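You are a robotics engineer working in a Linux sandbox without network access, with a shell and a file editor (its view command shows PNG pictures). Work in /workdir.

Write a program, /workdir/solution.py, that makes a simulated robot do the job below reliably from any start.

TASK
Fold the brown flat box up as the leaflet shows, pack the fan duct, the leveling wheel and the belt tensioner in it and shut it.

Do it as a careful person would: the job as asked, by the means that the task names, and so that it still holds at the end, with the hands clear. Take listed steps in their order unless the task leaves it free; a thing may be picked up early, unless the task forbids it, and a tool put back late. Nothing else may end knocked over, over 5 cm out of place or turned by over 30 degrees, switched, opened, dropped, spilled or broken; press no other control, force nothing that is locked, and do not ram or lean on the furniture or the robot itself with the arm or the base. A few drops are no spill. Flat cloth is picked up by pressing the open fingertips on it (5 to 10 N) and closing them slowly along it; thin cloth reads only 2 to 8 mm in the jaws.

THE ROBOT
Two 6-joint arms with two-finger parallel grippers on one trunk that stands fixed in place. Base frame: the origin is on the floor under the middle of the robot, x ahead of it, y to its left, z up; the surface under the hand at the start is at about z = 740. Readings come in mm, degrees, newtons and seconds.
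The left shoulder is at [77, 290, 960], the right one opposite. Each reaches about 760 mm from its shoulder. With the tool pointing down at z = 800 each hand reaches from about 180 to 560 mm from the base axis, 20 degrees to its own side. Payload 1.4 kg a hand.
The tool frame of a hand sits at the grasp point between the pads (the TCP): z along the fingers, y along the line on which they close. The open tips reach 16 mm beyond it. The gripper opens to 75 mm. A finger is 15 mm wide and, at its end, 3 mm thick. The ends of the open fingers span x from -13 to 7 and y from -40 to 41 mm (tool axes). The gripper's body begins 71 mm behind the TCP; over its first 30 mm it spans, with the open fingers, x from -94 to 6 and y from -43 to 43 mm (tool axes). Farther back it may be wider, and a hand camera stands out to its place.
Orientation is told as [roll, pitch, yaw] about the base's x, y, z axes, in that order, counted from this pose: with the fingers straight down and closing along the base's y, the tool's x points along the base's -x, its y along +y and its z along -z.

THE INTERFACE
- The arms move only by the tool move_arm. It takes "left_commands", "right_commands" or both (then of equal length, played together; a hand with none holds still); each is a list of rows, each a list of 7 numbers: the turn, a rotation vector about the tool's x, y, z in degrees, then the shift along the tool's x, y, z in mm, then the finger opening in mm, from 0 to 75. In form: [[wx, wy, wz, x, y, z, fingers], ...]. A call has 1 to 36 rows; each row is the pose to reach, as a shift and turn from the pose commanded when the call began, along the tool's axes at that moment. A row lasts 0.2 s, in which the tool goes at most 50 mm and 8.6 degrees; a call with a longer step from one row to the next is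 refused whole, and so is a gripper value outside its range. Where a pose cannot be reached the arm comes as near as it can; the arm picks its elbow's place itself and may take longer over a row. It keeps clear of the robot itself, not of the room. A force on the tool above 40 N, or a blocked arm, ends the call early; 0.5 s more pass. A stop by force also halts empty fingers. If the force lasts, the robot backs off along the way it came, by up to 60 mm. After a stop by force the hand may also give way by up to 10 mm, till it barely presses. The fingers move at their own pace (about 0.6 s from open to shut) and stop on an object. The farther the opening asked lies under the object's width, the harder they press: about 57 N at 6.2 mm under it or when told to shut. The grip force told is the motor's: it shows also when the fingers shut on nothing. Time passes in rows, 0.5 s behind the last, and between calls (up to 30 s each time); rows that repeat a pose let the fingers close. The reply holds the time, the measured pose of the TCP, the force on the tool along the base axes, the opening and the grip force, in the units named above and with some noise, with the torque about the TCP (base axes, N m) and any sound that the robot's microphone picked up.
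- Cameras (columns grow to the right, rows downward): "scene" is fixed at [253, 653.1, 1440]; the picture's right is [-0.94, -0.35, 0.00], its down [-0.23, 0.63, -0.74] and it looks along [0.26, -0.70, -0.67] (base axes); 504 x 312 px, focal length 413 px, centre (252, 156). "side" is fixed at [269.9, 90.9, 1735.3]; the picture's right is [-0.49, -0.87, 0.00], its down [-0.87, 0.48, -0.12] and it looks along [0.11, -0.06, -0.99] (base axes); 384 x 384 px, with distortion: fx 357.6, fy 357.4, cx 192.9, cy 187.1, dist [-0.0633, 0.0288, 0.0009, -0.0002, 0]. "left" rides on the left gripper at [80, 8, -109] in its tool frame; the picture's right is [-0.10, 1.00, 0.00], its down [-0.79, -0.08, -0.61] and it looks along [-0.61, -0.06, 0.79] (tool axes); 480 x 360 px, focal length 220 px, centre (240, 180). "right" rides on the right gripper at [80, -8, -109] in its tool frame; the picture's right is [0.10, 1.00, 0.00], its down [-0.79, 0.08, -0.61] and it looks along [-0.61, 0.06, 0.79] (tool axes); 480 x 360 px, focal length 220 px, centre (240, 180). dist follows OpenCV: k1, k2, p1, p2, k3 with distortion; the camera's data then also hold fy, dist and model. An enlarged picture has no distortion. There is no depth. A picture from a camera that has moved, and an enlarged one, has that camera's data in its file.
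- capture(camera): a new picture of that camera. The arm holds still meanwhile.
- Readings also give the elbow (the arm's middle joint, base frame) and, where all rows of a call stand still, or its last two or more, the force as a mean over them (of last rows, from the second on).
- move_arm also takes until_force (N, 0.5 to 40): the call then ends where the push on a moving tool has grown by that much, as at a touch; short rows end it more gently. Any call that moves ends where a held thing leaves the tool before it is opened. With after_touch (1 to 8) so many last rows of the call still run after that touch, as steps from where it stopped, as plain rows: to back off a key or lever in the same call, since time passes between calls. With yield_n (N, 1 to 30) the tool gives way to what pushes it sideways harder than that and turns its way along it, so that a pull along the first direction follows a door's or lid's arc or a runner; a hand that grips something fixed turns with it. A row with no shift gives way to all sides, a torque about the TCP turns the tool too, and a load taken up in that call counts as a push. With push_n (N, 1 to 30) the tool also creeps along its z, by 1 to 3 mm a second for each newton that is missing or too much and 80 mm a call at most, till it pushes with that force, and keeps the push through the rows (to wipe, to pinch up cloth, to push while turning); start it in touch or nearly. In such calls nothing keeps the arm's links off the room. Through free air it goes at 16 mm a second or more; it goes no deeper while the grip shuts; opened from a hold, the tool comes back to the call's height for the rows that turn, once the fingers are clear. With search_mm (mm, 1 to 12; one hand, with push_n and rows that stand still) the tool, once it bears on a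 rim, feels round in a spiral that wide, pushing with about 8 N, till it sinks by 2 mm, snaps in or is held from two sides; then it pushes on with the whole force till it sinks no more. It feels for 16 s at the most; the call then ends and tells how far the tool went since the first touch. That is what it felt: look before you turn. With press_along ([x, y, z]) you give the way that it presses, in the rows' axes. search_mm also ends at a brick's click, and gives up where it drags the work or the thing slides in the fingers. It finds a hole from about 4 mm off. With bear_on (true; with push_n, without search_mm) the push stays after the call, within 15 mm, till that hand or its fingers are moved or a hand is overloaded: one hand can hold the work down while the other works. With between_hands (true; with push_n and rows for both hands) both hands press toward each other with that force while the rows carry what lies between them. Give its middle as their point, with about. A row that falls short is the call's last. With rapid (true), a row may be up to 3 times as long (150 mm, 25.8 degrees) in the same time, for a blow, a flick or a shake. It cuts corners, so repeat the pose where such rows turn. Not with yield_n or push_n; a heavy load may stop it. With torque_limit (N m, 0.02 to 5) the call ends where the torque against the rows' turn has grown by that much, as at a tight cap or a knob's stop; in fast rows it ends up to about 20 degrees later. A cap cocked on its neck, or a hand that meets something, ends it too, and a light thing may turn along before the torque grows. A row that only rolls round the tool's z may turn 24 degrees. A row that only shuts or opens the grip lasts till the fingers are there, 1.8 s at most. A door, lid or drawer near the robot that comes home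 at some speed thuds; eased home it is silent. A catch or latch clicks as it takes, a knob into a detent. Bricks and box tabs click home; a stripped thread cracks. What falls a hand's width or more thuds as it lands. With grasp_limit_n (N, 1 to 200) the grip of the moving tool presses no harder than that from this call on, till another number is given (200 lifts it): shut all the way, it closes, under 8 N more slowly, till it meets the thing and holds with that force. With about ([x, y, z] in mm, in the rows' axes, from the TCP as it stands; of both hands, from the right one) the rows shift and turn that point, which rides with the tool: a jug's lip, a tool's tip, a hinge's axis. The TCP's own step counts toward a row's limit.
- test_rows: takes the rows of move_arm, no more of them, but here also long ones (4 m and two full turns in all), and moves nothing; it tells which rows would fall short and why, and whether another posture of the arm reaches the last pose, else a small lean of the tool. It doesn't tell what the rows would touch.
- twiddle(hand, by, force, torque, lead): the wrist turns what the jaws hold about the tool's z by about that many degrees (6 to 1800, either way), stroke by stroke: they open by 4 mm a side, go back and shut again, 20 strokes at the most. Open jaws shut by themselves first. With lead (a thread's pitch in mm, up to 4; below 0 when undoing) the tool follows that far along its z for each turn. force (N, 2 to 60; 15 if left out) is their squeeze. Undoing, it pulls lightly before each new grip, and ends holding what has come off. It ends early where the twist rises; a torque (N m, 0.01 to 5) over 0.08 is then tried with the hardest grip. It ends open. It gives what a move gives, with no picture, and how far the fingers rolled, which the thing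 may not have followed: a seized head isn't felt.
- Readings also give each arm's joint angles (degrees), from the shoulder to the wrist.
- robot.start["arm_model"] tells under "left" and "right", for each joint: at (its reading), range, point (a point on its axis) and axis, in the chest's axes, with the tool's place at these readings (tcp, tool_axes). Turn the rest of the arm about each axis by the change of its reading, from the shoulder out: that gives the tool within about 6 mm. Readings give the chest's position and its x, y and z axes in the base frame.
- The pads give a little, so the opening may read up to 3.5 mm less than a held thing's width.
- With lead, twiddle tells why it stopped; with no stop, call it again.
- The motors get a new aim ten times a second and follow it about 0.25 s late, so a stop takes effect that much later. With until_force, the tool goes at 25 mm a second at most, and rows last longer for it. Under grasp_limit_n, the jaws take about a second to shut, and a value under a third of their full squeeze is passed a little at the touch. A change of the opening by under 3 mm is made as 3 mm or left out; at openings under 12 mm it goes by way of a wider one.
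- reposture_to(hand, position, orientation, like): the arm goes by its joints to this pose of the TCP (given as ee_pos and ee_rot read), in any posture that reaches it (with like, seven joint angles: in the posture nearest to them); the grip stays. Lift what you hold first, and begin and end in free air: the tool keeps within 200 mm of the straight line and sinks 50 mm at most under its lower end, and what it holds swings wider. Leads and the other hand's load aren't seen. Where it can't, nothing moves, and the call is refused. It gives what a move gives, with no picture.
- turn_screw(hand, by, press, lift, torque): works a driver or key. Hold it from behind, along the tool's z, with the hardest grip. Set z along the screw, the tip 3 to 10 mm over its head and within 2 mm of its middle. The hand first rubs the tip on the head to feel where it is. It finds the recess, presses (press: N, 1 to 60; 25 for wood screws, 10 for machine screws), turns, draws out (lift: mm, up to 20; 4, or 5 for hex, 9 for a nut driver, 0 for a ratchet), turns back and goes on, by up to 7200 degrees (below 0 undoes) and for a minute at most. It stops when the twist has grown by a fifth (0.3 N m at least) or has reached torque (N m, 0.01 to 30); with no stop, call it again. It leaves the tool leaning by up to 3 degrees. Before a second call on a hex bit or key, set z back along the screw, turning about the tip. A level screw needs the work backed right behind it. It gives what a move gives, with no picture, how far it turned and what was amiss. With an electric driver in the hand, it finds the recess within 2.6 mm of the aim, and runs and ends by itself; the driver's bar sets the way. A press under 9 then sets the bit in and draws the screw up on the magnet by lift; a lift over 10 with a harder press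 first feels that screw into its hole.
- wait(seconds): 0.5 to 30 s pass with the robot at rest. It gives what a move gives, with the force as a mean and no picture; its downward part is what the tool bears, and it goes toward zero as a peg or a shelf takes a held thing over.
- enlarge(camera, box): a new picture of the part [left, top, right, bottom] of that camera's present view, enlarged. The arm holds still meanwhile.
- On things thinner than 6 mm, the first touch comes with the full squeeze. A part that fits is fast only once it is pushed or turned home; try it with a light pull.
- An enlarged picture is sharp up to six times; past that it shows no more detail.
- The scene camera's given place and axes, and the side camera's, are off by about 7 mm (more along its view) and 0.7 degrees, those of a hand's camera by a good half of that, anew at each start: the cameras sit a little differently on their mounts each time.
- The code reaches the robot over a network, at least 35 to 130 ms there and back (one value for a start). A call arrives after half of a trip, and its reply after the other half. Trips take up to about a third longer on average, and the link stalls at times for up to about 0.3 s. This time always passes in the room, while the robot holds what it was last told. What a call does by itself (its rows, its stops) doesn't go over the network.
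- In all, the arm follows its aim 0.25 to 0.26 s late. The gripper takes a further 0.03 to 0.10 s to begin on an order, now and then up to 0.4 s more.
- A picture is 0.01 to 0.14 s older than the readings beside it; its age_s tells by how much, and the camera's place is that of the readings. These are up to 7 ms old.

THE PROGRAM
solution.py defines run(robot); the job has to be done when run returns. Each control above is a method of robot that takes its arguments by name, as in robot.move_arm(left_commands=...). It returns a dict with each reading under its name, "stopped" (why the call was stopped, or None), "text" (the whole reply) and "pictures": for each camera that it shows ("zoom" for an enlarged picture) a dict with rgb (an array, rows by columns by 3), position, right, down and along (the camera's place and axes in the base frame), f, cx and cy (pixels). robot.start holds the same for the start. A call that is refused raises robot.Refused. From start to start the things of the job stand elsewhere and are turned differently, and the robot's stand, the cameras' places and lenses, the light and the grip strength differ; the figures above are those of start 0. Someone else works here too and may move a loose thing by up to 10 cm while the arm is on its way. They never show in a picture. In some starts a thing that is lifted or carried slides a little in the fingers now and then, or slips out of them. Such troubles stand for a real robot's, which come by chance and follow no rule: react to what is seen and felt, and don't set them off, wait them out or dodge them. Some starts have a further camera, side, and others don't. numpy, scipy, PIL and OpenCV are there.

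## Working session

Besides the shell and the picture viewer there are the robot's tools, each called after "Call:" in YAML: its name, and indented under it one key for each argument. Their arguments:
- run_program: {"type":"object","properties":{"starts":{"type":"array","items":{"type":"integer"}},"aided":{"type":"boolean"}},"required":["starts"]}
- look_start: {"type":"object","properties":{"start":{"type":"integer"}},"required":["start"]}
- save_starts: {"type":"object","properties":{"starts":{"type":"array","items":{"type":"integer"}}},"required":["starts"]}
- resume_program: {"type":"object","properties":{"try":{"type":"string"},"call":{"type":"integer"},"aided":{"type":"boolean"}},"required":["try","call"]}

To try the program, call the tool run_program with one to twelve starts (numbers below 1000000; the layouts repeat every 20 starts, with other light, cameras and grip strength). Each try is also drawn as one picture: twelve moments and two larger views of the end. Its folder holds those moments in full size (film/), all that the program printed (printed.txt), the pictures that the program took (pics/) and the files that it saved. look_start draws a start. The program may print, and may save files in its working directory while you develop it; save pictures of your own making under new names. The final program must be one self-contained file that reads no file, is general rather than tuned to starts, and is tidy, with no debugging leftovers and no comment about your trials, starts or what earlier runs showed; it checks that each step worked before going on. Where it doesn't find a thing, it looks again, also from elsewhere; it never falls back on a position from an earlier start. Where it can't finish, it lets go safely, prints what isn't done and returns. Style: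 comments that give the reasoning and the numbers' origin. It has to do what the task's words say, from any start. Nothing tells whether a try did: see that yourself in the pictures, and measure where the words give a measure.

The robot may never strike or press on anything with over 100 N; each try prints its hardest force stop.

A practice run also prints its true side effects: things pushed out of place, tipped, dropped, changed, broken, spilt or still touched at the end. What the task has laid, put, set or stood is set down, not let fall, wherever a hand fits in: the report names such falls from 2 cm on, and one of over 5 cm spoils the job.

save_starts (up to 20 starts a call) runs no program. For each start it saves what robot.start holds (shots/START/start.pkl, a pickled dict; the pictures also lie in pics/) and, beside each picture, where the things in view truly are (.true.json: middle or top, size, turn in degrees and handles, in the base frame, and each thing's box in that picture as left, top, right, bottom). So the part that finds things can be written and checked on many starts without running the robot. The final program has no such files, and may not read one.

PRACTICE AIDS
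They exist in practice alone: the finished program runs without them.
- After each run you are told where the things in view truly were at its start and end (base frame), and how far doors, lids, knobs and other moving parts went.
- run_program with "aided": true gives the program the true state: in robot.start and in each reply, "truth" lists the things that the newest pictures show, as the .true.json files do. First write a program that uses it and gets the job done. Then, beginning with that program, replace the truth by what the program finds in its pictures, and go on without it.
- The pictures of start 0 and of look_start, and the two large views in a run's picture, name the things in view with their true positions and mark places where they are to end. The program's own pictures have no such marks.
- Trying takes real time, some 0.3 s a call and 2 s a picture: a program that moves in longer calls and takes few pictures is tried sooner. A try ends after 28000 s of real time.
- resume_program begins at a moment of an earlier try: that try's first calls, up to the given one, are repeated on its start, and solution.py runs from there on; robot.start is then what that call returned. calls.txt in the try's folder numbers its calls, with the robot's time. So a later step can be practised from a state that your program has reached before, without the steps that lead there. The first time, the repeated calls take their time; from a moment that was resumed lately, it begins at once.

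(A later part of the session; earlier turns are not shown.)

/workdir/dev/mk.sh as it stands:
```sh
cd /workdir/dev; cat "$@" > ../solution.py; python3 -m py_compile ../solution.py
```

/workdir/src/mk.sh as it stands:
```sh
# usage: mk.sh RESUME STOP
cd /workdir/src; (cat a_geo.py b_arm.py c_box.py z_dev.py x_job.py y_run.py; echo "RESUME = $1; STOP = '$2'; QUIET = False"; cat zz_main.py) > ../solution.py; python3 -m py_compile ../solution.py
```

```bash
cd /workdir; ls; ls src dev runs v; cat mk.sh; cat src/a_geo.py src/b_arm.py src/c_box.py
```

```text
__pycache__
dev
mos.py
pics
runs
shots
solution.py
src
start0
tr.py
v
dev:
bot0.py
e1.py
e2.py
e3.py
e4.py
ex0.py
g1.py
g2.py
lib0.py
mk.sh
q.py
top.py

runs:
002_start0
003_start0
004_start0
005_start0
006_start0
007_start0
008_start0
009_start0
010_start0
011_start0
012_start0
013_start0
014_start0
015_start0
016_start0
017_start0
018_start0

src:
a_geo.py
b_arm.py
c_box.py
mk.sh
x_job.py
y_run.py
z_dev.py
zz_main.py

v:
a.png
all_left.png
all_right.png
all_scene.png
all_side.png
b.png
top.png
import cv2
import numpy as np
from scipy.spatial.transform import Rotation

X, Y, Z = np.eye(3)
DOWN = np.diag([-1.0, 1.0, -1.0])       # the tool's axes with the fingers straight down
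HANDS = ('left', 'right')
OTHER = {'left': 'right', 'right': 'left'}
TABLE = 740.0
TIP = 16.0                              # the fingertips lie this far beyond the TCP


class Trouble(Exception):
    """A step did not work and trying again did not help."""


# ---------------------------------------------------------------- geometry

def unit(v):
    v = np.asarray(v, float)
    return v / np.linalg.norm(v)


def cos_sin(deg):
    return np.cos(np.radians(deg)), np.sin(np.radians(deg))


def turn(vector):
    """Rotation matrix of a rotation vector in degrees."""
    return cv2.Rodrigues(np.radians(np.asarray(vector, float)))[0]


def rot(axis, deg):
    return turn(unit(axis) * deg)


def turn_of(R):
    """Rotation vector, in degrees, of a rotation matrix."""
    return np.degrees(Rotation.from_matrix(R).as_rotvec())


def pose(p=(0, 0, 0), R=np.eye(3)):
    T = np.eye(4)
    T[:3, :3], T[:3, 3] = R, p
    return T


def inv(T):
    return pose(-T[:3, :3].T @ T[:3, 3], T[:3, :3].T)


def apply(T, p):
    return np.asarray(p, float) @ T[:3, :3].T + T[:3, 3]


def blend(A, B, s):
    return pose(A[:3, 3] + s * (B[:3, 3] - A[:3, 3]), A[:3, :3] @ turn(s * turn_of(A[:3, :3].T @ B[:3, :3])))


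def frame(z, x):
    z = unit(z)
    x = unit(np.asarray(x, float) - z * np.dot(x, z))
    return np.column_stack([x, np.cross(z, x), z])


def on_table(x, y, yaw):
    return pose([x, y, TABLE], rot(Z, yaw))


def yaw_of(T):
    return np.degrees(np.arctan2(T[1, 0], T[0, 0]))


def leaning(toward, deg, yaw=0.0):
    """Tool axes: fingers down and turned by yaw, then the wrist tipped toward a level direction."""
    return rot(np.cross(Z, toward), deg) @ rot(Z, yaw) @ DOWN


# ---------------------------------------------------------------- the arms

JOINTS = [0, 1, 3, 4, 5, 6]                         # the third joint never moves
STIFFNESS = np.array([75, 75, 75, 13, 12, 12.0])    # N m/rad: torque over lag of each joint


class Arm:
    """Kinematics of one arm, and the command that makes its soft joints give a wanted force."""

    def __init__(self, start, hand):
        model = start['arm_model'][hand]
        self.chest = pose(start['chest position'], np.array(start['chest axes']).T)
        self.zero = np.array(model['at'])[JOINTS]
        self.range = np.array(model['range'])[JOINTS]
        self.points = np.array(model['point'])[JOINTS]
        self.axes = np.array([unit(model['axis'][j]) for j in JOINTS])
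        self.tool = pose(model['tcp'], frame(model['tool_axes'][2], model['tool_axes'][0]))

    def forward(self, q):
        """Tool pose and Jacobian (mm and rad per rad) at the joint angles q."""
        T, points, axes = self.chest, [], []
        for point, axis, angle in zip(self.points, self.axes, q - self.zero):
            points.append(apply(T, point))
            axes.append(T[:3, :3] @ axis)
            R = turn(axis * angle)
            T = T @ pose(point - R @ point, R)
        T = T @ self.tool
        return T, np.vstack([np.cross(axes, T[:3, 3] - np.array(points)).T, np.array(axes).T])

    def solve(self, T, q):
        """Joint angles for the pose T, starting from q, and by how many mm they miss it."""
        weight = np.array([1, 1, 1, 200, 200, 200.0])
        for _ in range(60):
            now, J = self.forward(q)
            error = np.r_[T[:3, 3] - now[:3, 3], np.radians(turn_of(T[:3, :3] @ now[:3, :3].T))] * weight
            if np.linalg.norm(error) < 0.05:
                break
            J = J * weight[:, None]
            step = np.degrees(np.linalg.solve(J.T @ J + 25 * np.eye(6), J.T @ error))
            q = np.clip(q + step * min(1, 20 / np.abs(step).max()), self.range[:, 0], self.range[:, 1])
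        return q, np.linalg.norm(error)

    def pushing(self, T, force, q):
        """The pose to command so that the tool rests at T while its tips push with this force."""
        q, _ = self.solve(T, q)
        J = self.forward(q)[1]
        torque = J.T @ np.r_[force, np.cross(TIP * T[:3, 2], force)] / 1000
        return self.forward(q + np.degrees(torque / STIFFNESS))[0]


class Hands:
    """Moves both hands through absolute poses and keeps the last readings."""

    def __init__(self, robot):
        self.robot, self.last = robot, robot.start
        self.arm = {h: Arm(robot.start, h) for h in HANDS}
        self.command = {h: self.read(h) for h in HANDS}
        self.gap = {h: self.last[h + '_finger_gap'] for h in HANDS}

    def read(self, hand):
        roll, pitch, yaw = self.last[hand + '_ee_rot']
        return pose(self.last[hand + '_ee_pos'], rot(Z, yaw) @ rot(Y, pitch) @ rot(X, roll) @ DOWN)

    def joints(self, hand):
        return np.array(self.last[hand + '_joint angles'])[JOINTS]

    def go(self, paths, mm=30.0, deg=7.0, rest=0, **options):
        """Play {hand: [(pose, opening), ...]} together; tells whether the hands got through."""
        count = max(map(len, paths.values()))
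        paths = {h: [(self.command[h], self.gap[h])] + p + p[-1:] * (count - len(p)) for h, p in paths.items()}
        rows = {h: [] for h in paths}
        for i in range(count):
            steps = [inv(p[i][0]) @ p[i + 1][0] for p in paths.values()]
            n = max(int(np.ceil(max(np.linalg.norm(S[:3, 3]) / mm, np.linalg.norm(turn_of(S[:3, :3])) / deg, 0.5)))
                    for S in steps)
            for h, p in paths.items():
                (A, a), (B, b) = p[i:i + 2]
                rows[h] += [(blend(A, B, k / n), a + (b - a) * k / n) for k in range(1, n + 1)]
        rows = {h: r + r[-1:] * rest for h, r in rows.items()}
        for first in range(0, len(next(iter(rows.values()))), 36):
            part = {h: r[first:first + 36] for h, r in rows.items()}
            commands = {h + '_commands': [self.row(h, *row) for row in r] for h, r in part.items()}
            self.last = self.robot.move_arm(**commands, **options)
            for h, r in part.items():
                self.command[h], self.gap[h] = r[-1]
            short = [k for k in self.last if 'out of reach' in k]
            if self.last['stopped'] or short:
                print('  move cut short:', self.last['stopped'] or self.last[short[0]])
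                # A stop makes the measured poses the commanded ones, for both hands.
                for h in HANDS if self.last['stopped'] else paths:
                    self.command[h] = self.read(h)
                return False
        return True

    def row(self, hand, T, gap):
        step = inv(self.command[hand]) @ T
        return [float(v) for v in (*turn_of(step[:3, :3]), *step[:3, 3], np.clip(gap, 0, 75))]


# ---------------------------------------------------------------- the box
# Box frame: origin on the table under the middle of the bottom, x toward the lid, z up.
# The outlines (mm) were measured in close pictures of the flat blank.

CARD = 3.0
SPRING_BACK = 25.0      # degrees that a crease gives back when it is let go
CREASE = 1.7            # N mm that each mm of a crease's length takes to yield


def both_halves(half):
    return half + [(x, -y) for x, y in half[::-1]]


def blank():
    """name: (parent, point on the crease, direction from the crease to the free edge, outline)."""
    panels = {
        'bottom': (None, (0, 0), (1, 0), both_halves([(-66.5, 81.5), (66.5, 81.5)])),
        'front wall': ('bottom', (-66.5, 0), (-1, 0), both_halves([(-109.7, 83), (-66.5, 83)])),
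        'wall top': ('front wall', (-109.7, 0), (-1, 0), both_halves([(-116.2, 79), (-109.7, 79)])),
        'inner wall': ('wall top', (-116.2, 0), (-1, 0), both_halves(
            [(-158, 28), (-160.5, 28), (-160.5, 61), (-158, 61), (-158, 77), (-116.2, 79)])),
        'back wall': ('bottom', (66.5, 0), (1, 0), both_halves([(66.5, 81.5), (110, 81.5)])),
        'lid': ('back wall', (110, 0), (1, 0), both_halves([(110, 77), (233, 77)])),
        'lid flap': ('lid', (233, 0), (1, 0), both_halves([(233, 71.5), (268, 60)])),
    }
    for hand, s in zip(HANDS, (1, -1)):
        def mirrored(*points):
            return [(x, s * y) for x, y in points][::s]
        side = hand + ' side'
        panels[side] = ('bottom', (0, s * 81.5), (0, s), mirrored((-63, 81.5), (-63, 125), (63.3, 125), (63.3, 81.5)))
        panels[hand + ' front ear'] = (side, (-63, s * 104), (-1, 0), mirrored(
            (-119.5, 85), (-119.5, 113), (-101.5, 123), (-63, 123), (-63, 85)))
        panels[hand + ' back ear'] = (side, (63.3, s * 104), (1, 0), mirrored(
            (63.3, 85), (63.3, 123), (95, 123), (114, 112), (114, 85)))
        panels[hand + ' lid wing'] = ('lid', (171.5, s * 77), (0, s), mirrored(
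            (117, 77), (124, 92), (138, 104), (156, 111.5), (213.5, 111.5), (226, 77)))
    return panels


PANELS = blank()
CREASES = [name for name in PANELS if name != 'bottom']


def crease_frame(name):
    """In the flat blank: origin on the crease, x toward the free edge, z out of the inner face."""
    _, point, out, _ = PANELS[name]
    return pose([*point, CARD / 2], frame(Z, [*out, 0]))


CREASE_FRAME = {name: crease_frame(name) for name in PANELS}


def folded(angles):
    """For each panel, the motion from its place in the flat blank to its place at these angles."""
    motion = {'bottom': np.eye(4)}
    for name in CREASES:
        C = CREASE_FRAME[name]
        motion[name] = motion[PANELS[name][0]] @ C @ pose(R=turn(-Y * angles.get(name, 0.0))) @ inv(C)
    return motion


def panel_frame(name, angles):
    """The crease frame of a panel, carried along to where the panel stands at these angles."""
    return folded(angles)[name] @ CREASE_FRAME[name]

cat: mk.sh: No such file or directory
```

```bash
cd /workdir; cat src/z_dev.py src/x_job.py src/y_run.py src/zz_main.py
```

```text
import pickle, os
np.set_printoptions(precision=1, suppress=True, linewidth=200)
SHORT={'left side':'LS','right side':'RS','front wall':'FW','wall top':'WT','inner wall':'IW','back wall':'BW','lid':'LID','lid flap':'LF','left front ear':'LFE','right front ear':'RFE','left back ear':'LBE','right back ear':'RBE','left lid wing':'LW','right lid wing':'RW'}
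class Spy:
    """dev only: counts calls, logs everything, keeps the truth"""
    def __init__(s, robot):
        s.r, s.start, s.Refused = robot, robot.start, robot.Refused
        s.n, s.log, s.angles, s.box, s.things = 0, [], {}, None, {}
        s.note(robot.start); s.last = robot.start
    def note(s, r):
        s.fresh = []
        for t in r.get('truth') or []:
            s.things[t['name']] = t
            if 'now' in t: s.angles[t['name'][15:]] = t['now']; s.fresh.append(t['name'][15:])
            if t['name'] == 'brown flat box': s.box = on_table(*t['centre'][:2], t['yaw'] + 90); s.tilt = t['tilt']
    def __getattr__(s, k):
        f = getattr(s.r, k)
        def call(**kw):
            r = f(**kw); s.n += 1; s.note(r)
            if 'left_ee_pos' in r: s.last = r
            s.log.append(dict(n=s.n, call=k, kw=kw, reply=r, last={a: b for a, b in s.last.items() if a not in ('pictures', 'truth', 'text')}))
            for key in r:
                if any(w in key for w in ('sound', 'hear', 'micro', 'left the', 'slip')): print('  ~', s.n, key, r[key])
            return r
        return call
    def short(s):
        if s.box is None: return ''
        return 'box %d %d %d t%d ' % (*s.box[:2, 3], yaw_of(s.box), s.tilt) + ' '.join('%s %.0f' % (SHORT[k], s.angles[k]) for k in SHORT if k in s.fresh and abs(s.angles[k]) > 2.5)
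SIDE = {'left': 1, 'right': -1}
HOLD = 24.0
class Job:
    def __init__(self, robot):
        self.robot, self.hands = robot, Hands(robot)
        self.box, self.angles = robot.box, {}

    def look(self, pics=HANDS):
        r = self.robot
        for h in pics: r.capture(camera=h)
        c = r.start['pictures']['scene']; d = apply(self.box, [40, 0, 30]) - c['position']
        u = c['cx'] + c['f'] * (d @ c['right']) / (d @ c['along']); v = c['cy'] + c['f'] * (d @ c['down']) / (d @ c['along'])
        u = np.clip(u, 130, 374); v = np.clip(v, 81, 231)
        r.enlarge(camera='scene', box=[int(u - 130), int(v - 80), int(u + 130), int(v + 80)])
        self.box, self.angles = r.box, dict(r.angles)
    def rep(self, tag, h=None, finger=0):
        o = ''
        if h: o = '%s%s' % (self.tip(h, finger).round().astype(int), (-self.box[:3, :3].T @ self.hands.last[h + '_force']).round().astype(int))
        print(tag, '#%d' % self.robot.n, o, self.robot.short())
    def tip(self, hand, finger=0):
        return apply(inv(self.box) @ self.hands.read(hand), [0, finger * self.hands.last[hand + '_finger_gap'] / 2, TIP])
    def aim(self, hand, tip, R, force=(0, 0, 0), gap=0.0, finger=0):
        T = self.box @ pose(np.asarray(tip, float) - R @ [0, finger * gap / 2, TIP], R)
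        return self.hands.arm[hand].pushing(T, self.box[:3, :3] @ force, self.hands.joints(hand)), gap
    def go(self, paths, **k):
        if not self.hands.go(paths, **k): raise Trouble('cut')
    def steer(self, hand, points, trim, gain=0.8, **k):
        # points: (tip, R, force, gap, finger); trim is updated in place
        self.go({hand: [self.aim(hand, np.add(p[0], trim), *p[1:]) for p in points]}, **{'mm': 10, **k})
        last = points[-1]
        e = np.array(last[0]) - self.tip(hand, last[4] if len(last) > 4 else 0)
        trim += gain * e
        trim *= min(1, 30 / max(np.linalg.norm(trim), 1e-6))
        return e
    def need(self, name, lo):
        if self.robot.angles[name] < lo: raise Trouble(name)
    def carry(self, goal):
        a = self.angles['left side']
        P = panel_frame('left side', self.angles)
        R = leaning(Y, 90 - a)
        p = apply(P, [20, 0, 0])
        A = lambda dz, g: self.aim('left', p - R[:, 2] * dz, R, gap=g)
        self.go({'right': [self.aim('right', [0, -200, 110], leaning(-Y, 30))], 'left': [self.aim('left', [0, 60, 75], leaning(Y, 15), gap=30)]})
        self.go({'left': [A(45, 40), A(0, 40), A(0, 0)]}, rest=2); self.rep('grip', 'left'); print(self.hands.last['left_finger_gap'])
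        start = self.box; path = []
        for s in np.linspace(0, 1, 8)[1:]:
            self.box = blend(start, goal, s); path.append(A(0, 0))
        self.go({'left': path}, mm=15, deg=6); self.rep('carried', 'left')
        self.go({'left': [A(0, 30)] * 2 + [A(60, 30)]}); self.look(); self.rep('free')

    def swing(self, crease, angles, panel, r, off, moment, inward=0.0, along=0.0):
        p = apply(panel_frame(panel, angles), [r, along, -off])
        C = panel_frame(crease, angles); axis = -C[:3, 1]
        radius = p - C[:3, 3]; radius -= axis * (radius @ axis)
        return p, moment * np.cross(axis, radius) / (radius @ radius) - inward * unit(radius)

    def drag(self, goal, yaw=0):
        R = leaning(Y, 0, yaw)
        A = lambda z, F=(0, 0, 0): self.aim('left', [0, 0, z], R, F, 75)
        self.go({'left': [A(80), A(8), A(3, [0, 0, -15])]})
        start = self.box; path = []
        for s in np.linspace(0, 1, 6)[1:]:
            self.box = blend(start, goal, s); path.append(A(3, [0, 0, -15]))
        self.go({'left': path}, mm=15, deg=5)
        self.go({'left': [A(3), A(80)]}); self.look(()); self.rep('drag')

    def lever(self, hand, top):
        s, other = SIDE[hand], OTHER[hand]
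        H = lambda z, F=0, back=0: self.aim(other, [0, -s * 96, z], leaning(-s * Y, 25), [0, s * back, -F])
        W = lambda y, z, F=(0, 0, 0): self.aim(hand, [0, s * y, z], leaning(s * Y, 12), np.multiply(F, [1, s, 1]), 50, s)
        self.go({other: [H(70)], hand: [W(140, 70)]})
        self.go({other: [H(8), H(3, HOLD)], hand: [W(138, 8), W(138, 0, [0, 0, -4])]})
        N = 12
        def arc(a, N=N):
            c, n = cos_sin(a); ft = min(0.12 * a, 2) + 1
            return W(-86 + 206 * c, 3 + 206 * n, [0, -N * c - ft * n, -N * n + ft * c])
        self.go({other: [H(3, HOLD), H(3, HOLD, 4)], hand: [W(124, 0, [0, -4, -4]), W(120, 0, [0, -N, -4])]}, mm=12)
        self.go({hand: [arc(a) for a in np.linspace(0, top, 10)]}, mm=12); self.rep('lever', hand, s)
        self.go({hand: [arc(a) for a in np.linspace(top, 20, 4)] + [arc(12, 3), W(140, 55)]}, mm=25)
        self.go({other: [H(8), H(70)]}); self.look(); self.rep('free')

    def holder(self, hand, xy, toward, yaw):
        return lambda z, F=0, push=(0, 0, 0): self.aim(hand, [*xy, z], leaning(toward, 25, yaw), np.array(push, float) - F * Z)

    def side_up(self, hand):
        s, other, name = SIDE[hand], OTHER[hand], hand + ' side'
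        H = self.holder(other, [0, 0], -s * Y, 0)
        R = leaning(s * Y, 40)
        W = lambda y, z: self.aim(hand, [0, s * y, z], R)
        a0 = self.angles[name]
        def arc(a):
            k = np.clip((a - a0) / 14, 0, 1)
            p, F = self.swing(name, {name: a}, name, 28, 4, k * np.interp(a, [45, 75], [110, 190]), k * np.interp(a, [45, 100], [3, 1]))
            return p, leaning(s * Y, np.interp(a, [30, 80], [40, 50])), F
        self.go({other: [H(70)], hand: [W(140, 70)]})
        self.go({other: [H(8), H(3, HOLD), H(3, HOLD, [0, 3 * s, 0])], hand: [W(138, 20), W(135, 6), W(114, 6)]}); self.rep('under', hand)
        trim = np.zeros(3)
        for A in ((a0 + 8, 40), (55,), (70,), (85,), (95,), (102,), (109,), (116,), (123,), (130,)):
            e = self.steer(hand, [arc(a) for a in A], trim); self.rep('%d %s %s' % (A[-1], e.round(), trim.round()), hand)
            if self.robot.angles[name] > 104: break
        self.need(name, 90)
        self.look()
        self.go({hand: [W(85, 31), W(115, 35), W(115, 70)], other: [H(3, HOLD), H(3, HOLD), H(3, HOLD)]}, mm=20)
        self.go({other: [H(8), H(70)]}); self.look(); self.rep('free'); self.need(name, 70)

    def ears_in(self, hand, end):
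        s, other = SIDE[hand], OTHER[hand]      # the left hand works at the back (+x), the right at the front
        H = self.holder(other, [-s * 5, 20], -s * X, -90)
        R = leaning(s * X, 35, -90)
        self.go({other: [H(70)], hand: [self.aim(hand, [s * 95, 0, 80], R)]})
        self.go({other: [H(8), H(3, HOLD)]})
        for which in HANDS:
            name = '%s %s ear' % (which, end)
            def arc(a, load=1.0, more=0):
                off = 4 + more + (26 if which == 'left' else 6) * max(0, cos_sin(a)[0]) ** 1.5
                p, F = self.swing(name, {**self.angles, name: a}, name, 30 + 6 * min(a / 70, 1), off, 55 * load * min(a / 25, 1))
                return p, F
            p0 = arc(0, 0, 12)[0]
            self.go({hand: [self.aim(hand, [*p0[:2], 70], R), self.aim(hand, p0, R)]})
            trim = np.zeros(3)
            for A in ((0, 20, 40), (60, 75), (88,), (96,), (104,), (112,), (120,)):
                e = self.steer(hand, [(arc(a)[0], R, arc(a)[1]) for a in A], trim); self.rep('%d %s' % (A[-1], e.round()), hand)
                if self.robot.angles.get(name, 0) > 98: break
            self.look((hand,))
            p1 = arc(70, 0, 8)[0]
            self.go({hand: [self.aim(hand, p1, R), self.aim(hand, [*p1[:2], 70], R)]}, mm=20)
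        self.go({other: [H(8), H(70)]}); self.look(); self.rep('free')

    def front_lift(self):
        H = self.holder('left', [15, 25], X, -90)
        R = leaning(-X, 12, -90)
        W = lambda p, F=(0, 0, 0): self.aim('right', p, R, F, 50, -1)
        self.go({'left': [H(70)], 'right': [W([-175, 0, 70])]})
        self.go({'left': [H(8), H(3, HOLD)], 'right': [W([-173, 0, 8]), W([-173, 0, 0], [0, 0, -4])]})
        N = 14
        self.go({'left': [H(3, HOLD), H(3, HOLD, [-5, 0, 0])], 'right': [W([-158, 0, 0], [4, 0, -4]), W([-153, 0, 0], [N, 0, -4])]}, mm=12); self.rep('push', 'right', -1)
        def arc(a, N=N):
            b = 0.7 * min(a, 14)
            p, F = self.swing('front wall', {'front wall': a, 'wall top': b, 'inner wall': b}, 'inner wall', 38, 0, 280 * min(a / 14, 1) + 90, N)
            return W(p + [0, 0, 1.5], F)
        for A in ((0, 5, 10), (15, 20), (25, 30), (35, 40)):
            self.go({'right': [arc(a) for a in A]}, mm=8); self.rep(A[-1], 'right', -1)
        self.go({'right': [arc(30, 8), W([-160, 0, 45]), W([-178, 0, 50])]}, mm=20); self.look(); self.rep('off')

    def front_over(self):
        H = self.holder('left', [15, 25], X, -90)
        R = leaning(-X, 40, -90)
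        W = lambda p, F=(0, 0, 0), R=R, g=0: self.aim('right', p, R, F, g, 1)
        a0 = self.angles['front wall']
        self.go({'right': [W([-178, 0, 50]), W([-178, 0, 50]), W([-172, 0, 7]), W([-148, 0, 7])], 'left': [H(3, HOLD, [-3, 0, 0])]}); self.rep('under', 'right', 1)
        def arc(a):
            k = np.clip((a - a0) / 14, 0, 1)
            p, F = self.swing('front wall', {'front wall': a, 'wall top': 6 * k, 'inner wall': 6 * k}, 'inner wall', 26, 4, 200 * k, 1.5 * (a < 50))
            return p, R, F, 0, 1
        trim = np.zeros(3)
        for A in ((a0 + 6, 30), (45,), (60,), (75,), (88,)):
            e = self.steer('right', [arc(a) for a in A], trim); self.rep('%d %s' % (A[-1], e.round()), 'right', 1)
        self.need('front wall', 65)
        def over(T, g, lean):
            P = panel_frame('inner wall', {'front wall': 90, 'wall top': T / 2, 'inner wall': T / 2})
            F = P[:3, 2] * 8 * min(T / 28, 1); F[0] = max(F[0], 0)
            return apply(P, [28, 0, -2.5]), leaning(-X, lean, -90), F, g, 1
        for seq in (((25, 0, 40), (40, 10, 36)), ((55, 25, 30), (70, 45, 22)), ((85, 58, 16), (100, 58, 14)), ((110, 45, 12), (120, 38, 10)), ((135, 31, 8),), ((150, 24, 6),), ((165, 15, 4),), ((180, 0, 3),)):
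            if seq[-1][0] > 120: trim[:2] = 0
            e = self.steer('right', [over(*v) for v in seq], trim, mm=8, deg=3, rest=1); self.rep('%d %s g%d' % (seq[-1][0], e.round(), self.hands.last['right_finger_gap']), 'right', 1)
        self.look(('right',))
        R = leaning(-X, 3, -90)
        self.go({'right': [self.aim('right', [-63, 0, 15], R, gap=30), self.aim('right', [-63, 0, 80], R, gap=30)], 'left': [H(3, HOLD), H(3, HOLD)]}, mm=15)
        self.go({'left': [H(8), H(70)]}); self.look(); self.rep('free')

def stages(j):
    return [('drag', lambda: j.drag(on_table(340, 158, -3))), ('leverR', lambda: j.lever('right', 47)), ('leverL', lambda: j.lever('left', 50)),
        ('sideL', lambda: j.side_up('left')), ('sideR', lambda: j.side_up('right')),
        ('turn', lambda: j.carry(on_table(345, 160, 72))),
        ('earsB', lambda: j.ears_in('left', 'back')), ('earsF', lambda: j.ears_in('right', 'front')),
        ('flift', j.front_lift), ('fover', j.front_over)]
def run(robot):
    ck = None
    if RESUME:
        ck = pickle.load(open('/workdir/runs/%s/ck_%s.pkl' % RESUME, 'rb'))
        st = dict(ck['start']); st.update({k: v for k, v in robot.start.items() if k != 'pictures'})
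        class R:
            def __getattr__(s, k): return st if k == 'start' else getattr(robot, k)
        spy = Spy(R()); spy.n = ck['n']; spy.angles = ck['angles']; spy.box = ck['box']; spy.tilt = 0
    else: spy = Spy(robot)
    j = Job(spy)
    if ck:
        j.hands.command, j.hands.gap, j.hands.last = ck['command'], ck['gap'], ck['last']
        for k, v in ck['job'].items(): setattr(j, k, v)
    on = not RESUME
    try:
        for name, f in stages(j):
            if RESUME and name == RESUME[1]: on = True
            if not on: continue
            pickle.dump(dict(start=spy.start, n=spy.n, angles=spy.angles, box=spy.box, command=j.hands.command, gap=j.hands.gap, last=j.hands.last,
                job={k: v for k, v in vars(j).items() if k not in ('robot', 'hands', 'eyes')}), open('ck_%s.pkl' % name, 'wb'))
            print('==', name, 'call', spy.n, 't', j.hands.last['time_s'])
            f()
            if name == STOP: break
    except Trouble as e:
        print('TROUBLE', e, spy.short())
    finally:
        pickle.dump(spy.log, open('log.pkl', 'wb'))
        print('.' * 3000 if QUIET else '')
```

```bash
cd /workdir; cat src/mk.sh; cat mos.py; cat tr.py; ls start0 start0/pics pics | head -50; ls runs/018_start0 runs/018_start0/pics runs/018_start0/film; cat shots/0/pics/000_scene.true.json 2>/dev/null | head -c 5000
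```

```text
# usage: mk.sh RESUME STOP
cd /workdir/src; (cat a_geo.py b_arm.py c_box.py z_dev.py x_job.py y_run.py; echo "RESUME = $1; STOP = '$2'; QUIET = False"; cat zz_main.py) > ../solution.py; python3 -m py_compile ../solution.py
import sys
from PIL import Image, ImageDraw
# usage: mos.py out cols scale files...
out,cols,sc=sys.argv[1],int(sys.argv[2]),float(sys.argv[3])
fs=sys.argv[4:]
ims=[Image.open(f).convert('RGB') for f in fs]
ims=[i.resize((int(i.width*sc),int(i.height*sc)),Image.LANCZOS) for i in ims]
w=max(i.width for i in ims);h=max(i.height for i in ims)
M=Image.new('RGB',(w*cols,h*((len(ims)+cols-1)//cols)))
for k,i in enumerate(ims):
    ImageDraw.Draw(i).text((2,2),fs[k].split('/')[-1][:-4],fill=(255,255,0))
    M.paste(i,((k%cols)*w,(k//cols)*h))
M.save(out)
import json,glob,pickle
for i in range(20):
    T={}
    for f in glob.glob(f'shots/{i}/pics/*.true.json'):
        for t in json.load(open(f))['things']: T[t['name']]=t
    s=pickle.load(open(f'shots/{i}/start.pkl','rb'))
    b=T['brown flat box']
    g=lambda n:(T[n]['centre'][:2],T[n]['yaw']) if n in T else None
    print(i,'box',b['centre'],b['yaw'],b['size'],'| tray',g('spares tray'),'|',[g(n) for n in ('fan duct','leveling wheel','belt tensioner')], s['left_ee_pos'],s['right_ee_pos'],s['chest position'],'side' in s['pictures'])
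pics:

start0:
pics

start0/pics:
000_left.json
000_left.png
000_right.json
000_right.png
000_scene.json
000_scene.png
000_side.json
000_side.png
runs/018_start0:
calls.txt
ck_sideL.pkl
film
film.png
log.pkl
pics
printed.txt
solution.py

runs/018_start0/film:
00_34s.png
01_34s.png
02_40s.png
03_40s.png
04_40s.png
05_40s.png
06_45s.png
07_45s.png
08_45s.png
09_45s.png
10_50s.png
11_50s.png

runs/018_start0/pics:
029_zoom.json
029_zoom.png
042_left.json
042_left.png
043_right.json
043_right.png
044_zoom.json
044_zoom.png
047_left.json
047_left.png
048_right.json
048_right.png
049_zoom.json
049_zoom.png
{"time_s": 0.0, "things": [{"name": "brown flat box", "centre": [347.0, 92.0, 741.0], "size": [163.0, 133.0, 3.0], "yaw": -83.0, "tilt": 0, "foot_top_z": [740.0, 743.0], "box": [265, 192, 339, 265]}, {"name": "fan duct", "centre": [334.0, -163.0, 753.0], "size": [48.0, 44.0, 19.0], "yaw": -74.0, "tilt": 0, "foot_top_z": [744.0, 763.0], "box": [339, 140, 346, 158]}, {"name": "brown flat box inside", "top": [349.0, 92.0, 743.0], "size": [136.0, 96.0], "yaw": -83.0}, {"name": "leveling wheel", "centre": [412.0, -148.0, 753.0], "size": [46.0, 46.0, 18.0], "yaw": -80.0, "tilt": 0, "foot_top_z": [744.0, 762.0], "box": [295, 145, 303, 153]}, {"name": "belt tensioner", "centre": [491.0, -134.0, 753.0], "size": [56.0, 28.0, 18.0], "yaw": -88.0, "tilt": 0, "foot_top_z": [744.0, 762.0], "box": [264, 132, 278, 150]}, {"name": "spares tray", "centre": [412.0, -148.0, 744.0], "size": [130.0, 260.0, 9.0], "yaw": -80.0, "tilt": 0, "foot_top_z": [740.0, 749.0], "box": [249, 126, 356, 172]}, {"name": "brown flat box left side", "centre": [335.0, 195.0, 741.0], "moves": "turns", "axis": [0.99, 0.12, 0.0], "pivot": [337.0, 173.0, 741.0], "now": 0.0, "shut_open": [90.0, 0.0], "box": [261, 251, 331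, 284]}, {"name": "brown flat box front wall", "centre": [260.0, 82.0, 741.0], "moves": "turns", "axis": [-0.12, 0.99, 0.0], "pivot": [281.0, 84.0, 741.0], "now": -0.0, "shut_open": [90.0, 0.0], "box": [332, 202, 359, 270]}, {"name": "brown flat box left front ear", "centre": [245.0, 184.0, 741.0], "handles": [[226.0, 172.0, 741.0]], "moves": "turns", "axis": [-0.12, 0.99, 0.0], "pivot": [272.0, 188.0, 741.0], "now": -0.0, "shut_open": [90.0, 0.0], "box": [328, 265, 360, 287]}, {"name": "brown flat box wall top", "centre": [235.0, 79.0, 741.0], "moves": "turns", "axis": [-0.12, 0.99, 0.0], "pivot": [238.0, 79.0, 741.0], "now": -0.0, "shut_open": [90.0, 0.0], "box": [355, 207, 362, 269]}, {"name": "brown flat box inner wall", "centre": [211.0, 76.0, 741.0], "handles": [[198.0, 74.0, 741.0]], "moves": "turns", "axis": [-0.12, 0.99, 0.0], "pivot": [232.0, 78.0, 741.0], "now": 0.0, "shut_open": [90.0, 0.0], "box": [359, 207, 383, 272]}, {"name": "brown flat box left back ear", "centre": [422.0, 205.0, 741.0], "handles": [[441.0, 198.0, 741.0]], "moves": "turns", "axis": [0.12, -0.99, 0.0], "pivot": [398.0, 203.0, 741.0], "now": 0.0, "shut_open": [90.0, 0.0], "box": [238, 247, 266, 269]}, {"name": "brown flat box back wall", "centre": [435.0, 103.0, 741.0], "moves": "turns", "axis": [0.12, -0.99, 0.0], "pivot": [413.0, 100.0, 741.0], "now": -0.0, "shut_open": [90.0, 0.0], "box": [243, 189, 280, 251]}, {"name": "brown flat box right side", "centre": [360.0, -10.0, 741.0], "moves": "turns", "axis": [-0.99, -0.12, 0.0], "pivot": [357.0, 11.0, 741.0], "now": 0.0, "shut_open": [90.0, 0.0], "box": [281, 179, 339, 202]}, {"name": "brown flat box right front ear", "centre": [270.0, -21.0, 741.0], "handles": [[249.0, -19.0, 741.0]], "moves": "turns", "axis": [-0.12, 0.99, 0.0], "pivot":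 [297.0, -18.0, 741.0], "now": -0.0, "shut_open": [90.0, 0.0], "box": [338, 189, 364, 206]}, {"name": "brown flat box right back ear", "centre": [447.0, 1.0, 741.0], "handles": [[464.0, 7.0, 741.0]], "moves": "turns", "axis": [0.12, -0.99, 0.0], "pivot": [422.0, -3.0, 741.0], "now": 0.0, "shut_open": [90.0, 0.0], "box": [260, 178, 284, 192]}]}
```

View /workdir/start0/pics/000_scene.png

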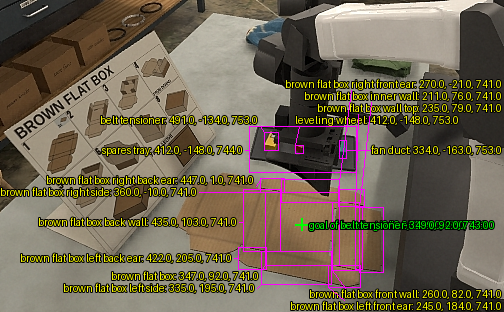

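```bash
cd /workdir; ls runs/002_start0/pics runs/003_start0/pics runs/004_start0/pics; cat runs/018_start0/printed.txt; cat runs/018_start0/calls.txt | tail -5
```

```text
runs/002_start0/pics:
000_left.json
000_left.png
000_right.json
000_right.png
000_scene.json
000_scene.png
000_side.json
000_side.png
001_zoom.json
001_zoom.png

runs/003_start0/pics:
000_left.json
000_left.png
000_right.json
000_right.png
000_scene.json
000_scene.png
000_side.json
000_side.png
001_zoom.json
001_zoom.png
002_zoom.json
002_zoom.png
003_zoom.json
003_zoom.png
004_zoom.json
004_zoom.png
005_zoom.json
005_zoom.png
006_zoom.json
006_zoom.png
007_zoom.json
007_zoom.png
008_zoom.json
008_zoom.png
009_zoom.json
009_zoom.png
010_left.json
010_left.png

runs/004_start0/pics:
000_left.json
000_left.png
000_right.json
000_right.png
000_scene.json
000_scene.png
000_side.json
000_side.png
002_side.json
002_side.png
003_zoom.json
003_zoom.png
004_zoom.json
004_zoom.png
005_zoom.json
005_zoom.png
006_zoom.json
006_zoom.png
009_left.json
009_left.png
010_zoom.json
010_zoom.png
012_left.json
012_left.png
013_zoom.json
013_zoom.png
015_left.json
015_left.png
016_zoom.json
016_zoom.png
019_left.json
019_left.png
021_right.json
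021_right.png
024_zoom.json
024_zoom.png
025_left.json
025_left.png
027_zoom.json
027_zoom.png
028_left.json
028_left.png
030_zoom.json
030_zoom.png
031_left.json
031_left.png
033_zoom.json
033_zoom.png
034_left.json
034_left.png
037_zoom.json
037_zoom.png
038_left.json
038_left.png
040_zoom.json
040_zoom.png
041_left.json
041_left.png
== sideL call 22 t 34.1
under #24 [  0 117   4][-2 -2  1] box 346 128 3 t0 LS 26 RS 15
40 [ 1.  1. -2.] [ 1.  1. -2.] #25 [ -1 105  18][-1 -5 -1] box 346 128 3 t0 LS 50 RS 15
55 [ 1. -0.  1.] [ 2.  0. -1.] #26 [ -1 101  21][ 2 -2  1] box 346 128 3 t0 LS 56 RS 15
70 [2. 1. 2.] [3. 1. 0.] #27 [-2 94 25][ 2 -4  1] box 346 128 3 t0 LS 70 RS 15
85 [ 2. -0.  3.] [4. 1. 3.] #28 [-2 88 26][ 2 -5  3] box 346 128 3 t0 LS 80 RS 15
95 [1. 0. 2.] [5. 1. 4.] #29 [-1 83 27][ 0 -5  2] box 346 128 3 t0 LS 90 RS 15
102 [-1.  1. -0.] [5. 2. 4.] #30 [ 1 79 30][-1 -5  3] box 346 128 3 t0 LS 96 RS 15
109 [-1. -0. -0.] [4. 1. 4.] #31 [ 1 76 30][ 0 -4 -1] box 346 128 3 t0 LS 101 RS 15
116 [-1. -0. -0.] [3. 1. 4.] #32 [ 1 73 28][-4 -7  1] box 346 128 3 t0 LS 107 RS 15
free #40  box 346 128 3 t0 LS 54 RS 15
TROUBLE left side box 346 128 3 t0 LS 54 RS 15

36 47.4 s move_arm
37 49.5 s move_arm
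38 49.6 s capture
39 49.7 s capture
40 49.8 s enlarge
```

View /workdir/runs/018_start0/film.png

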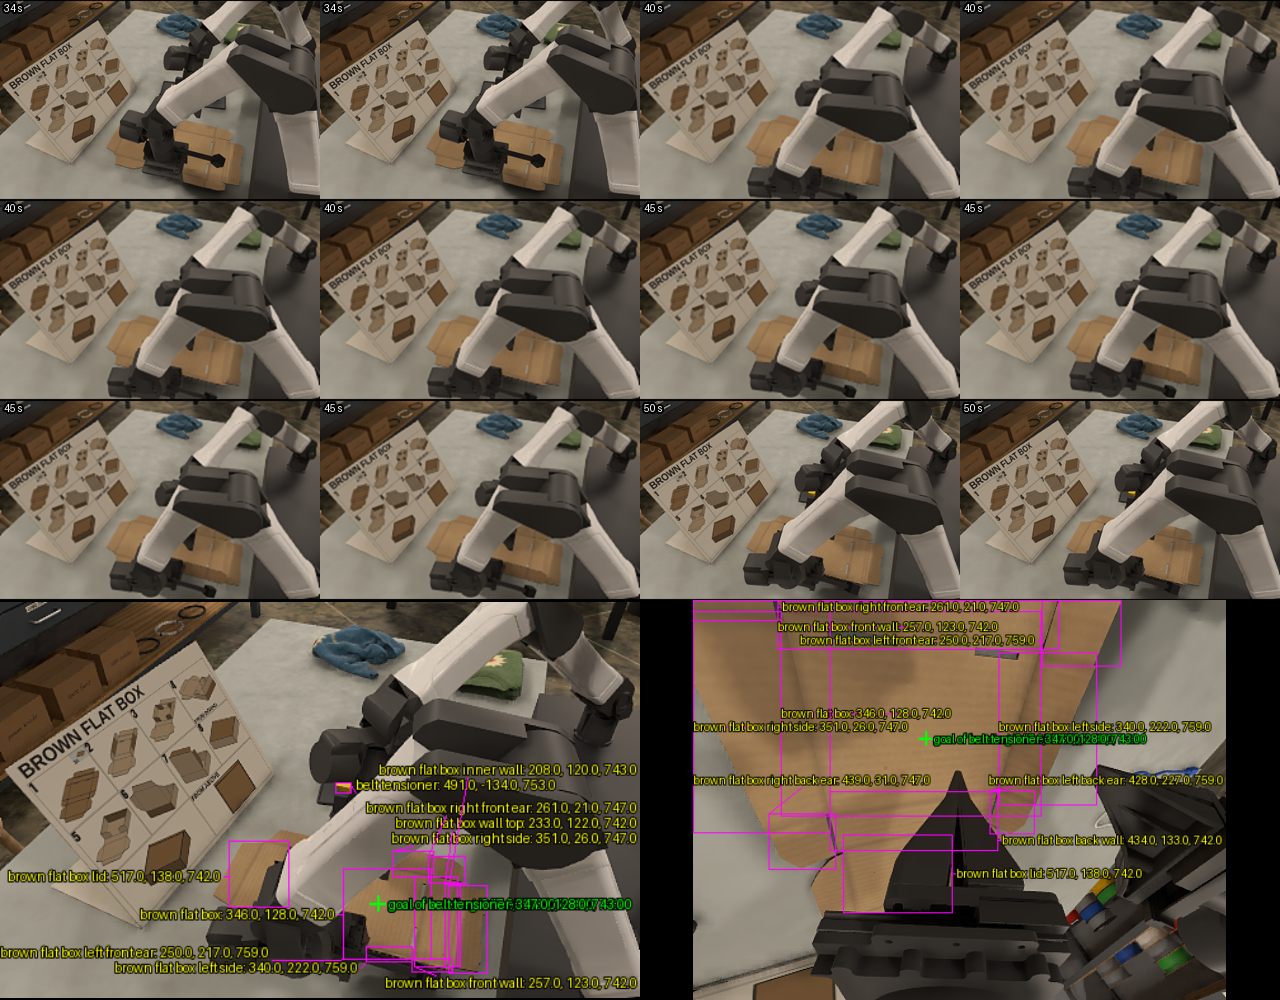

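```bash
cd /workdir; python3 mos.py v/a.png 3 0.8 runs/003_start0/pics/00[1-9]_zoom.png; python3 -c "
from PIL import Image; print(Image.open('/workdir/v/a.png').size)"
```

```text
(1209, 921)
```

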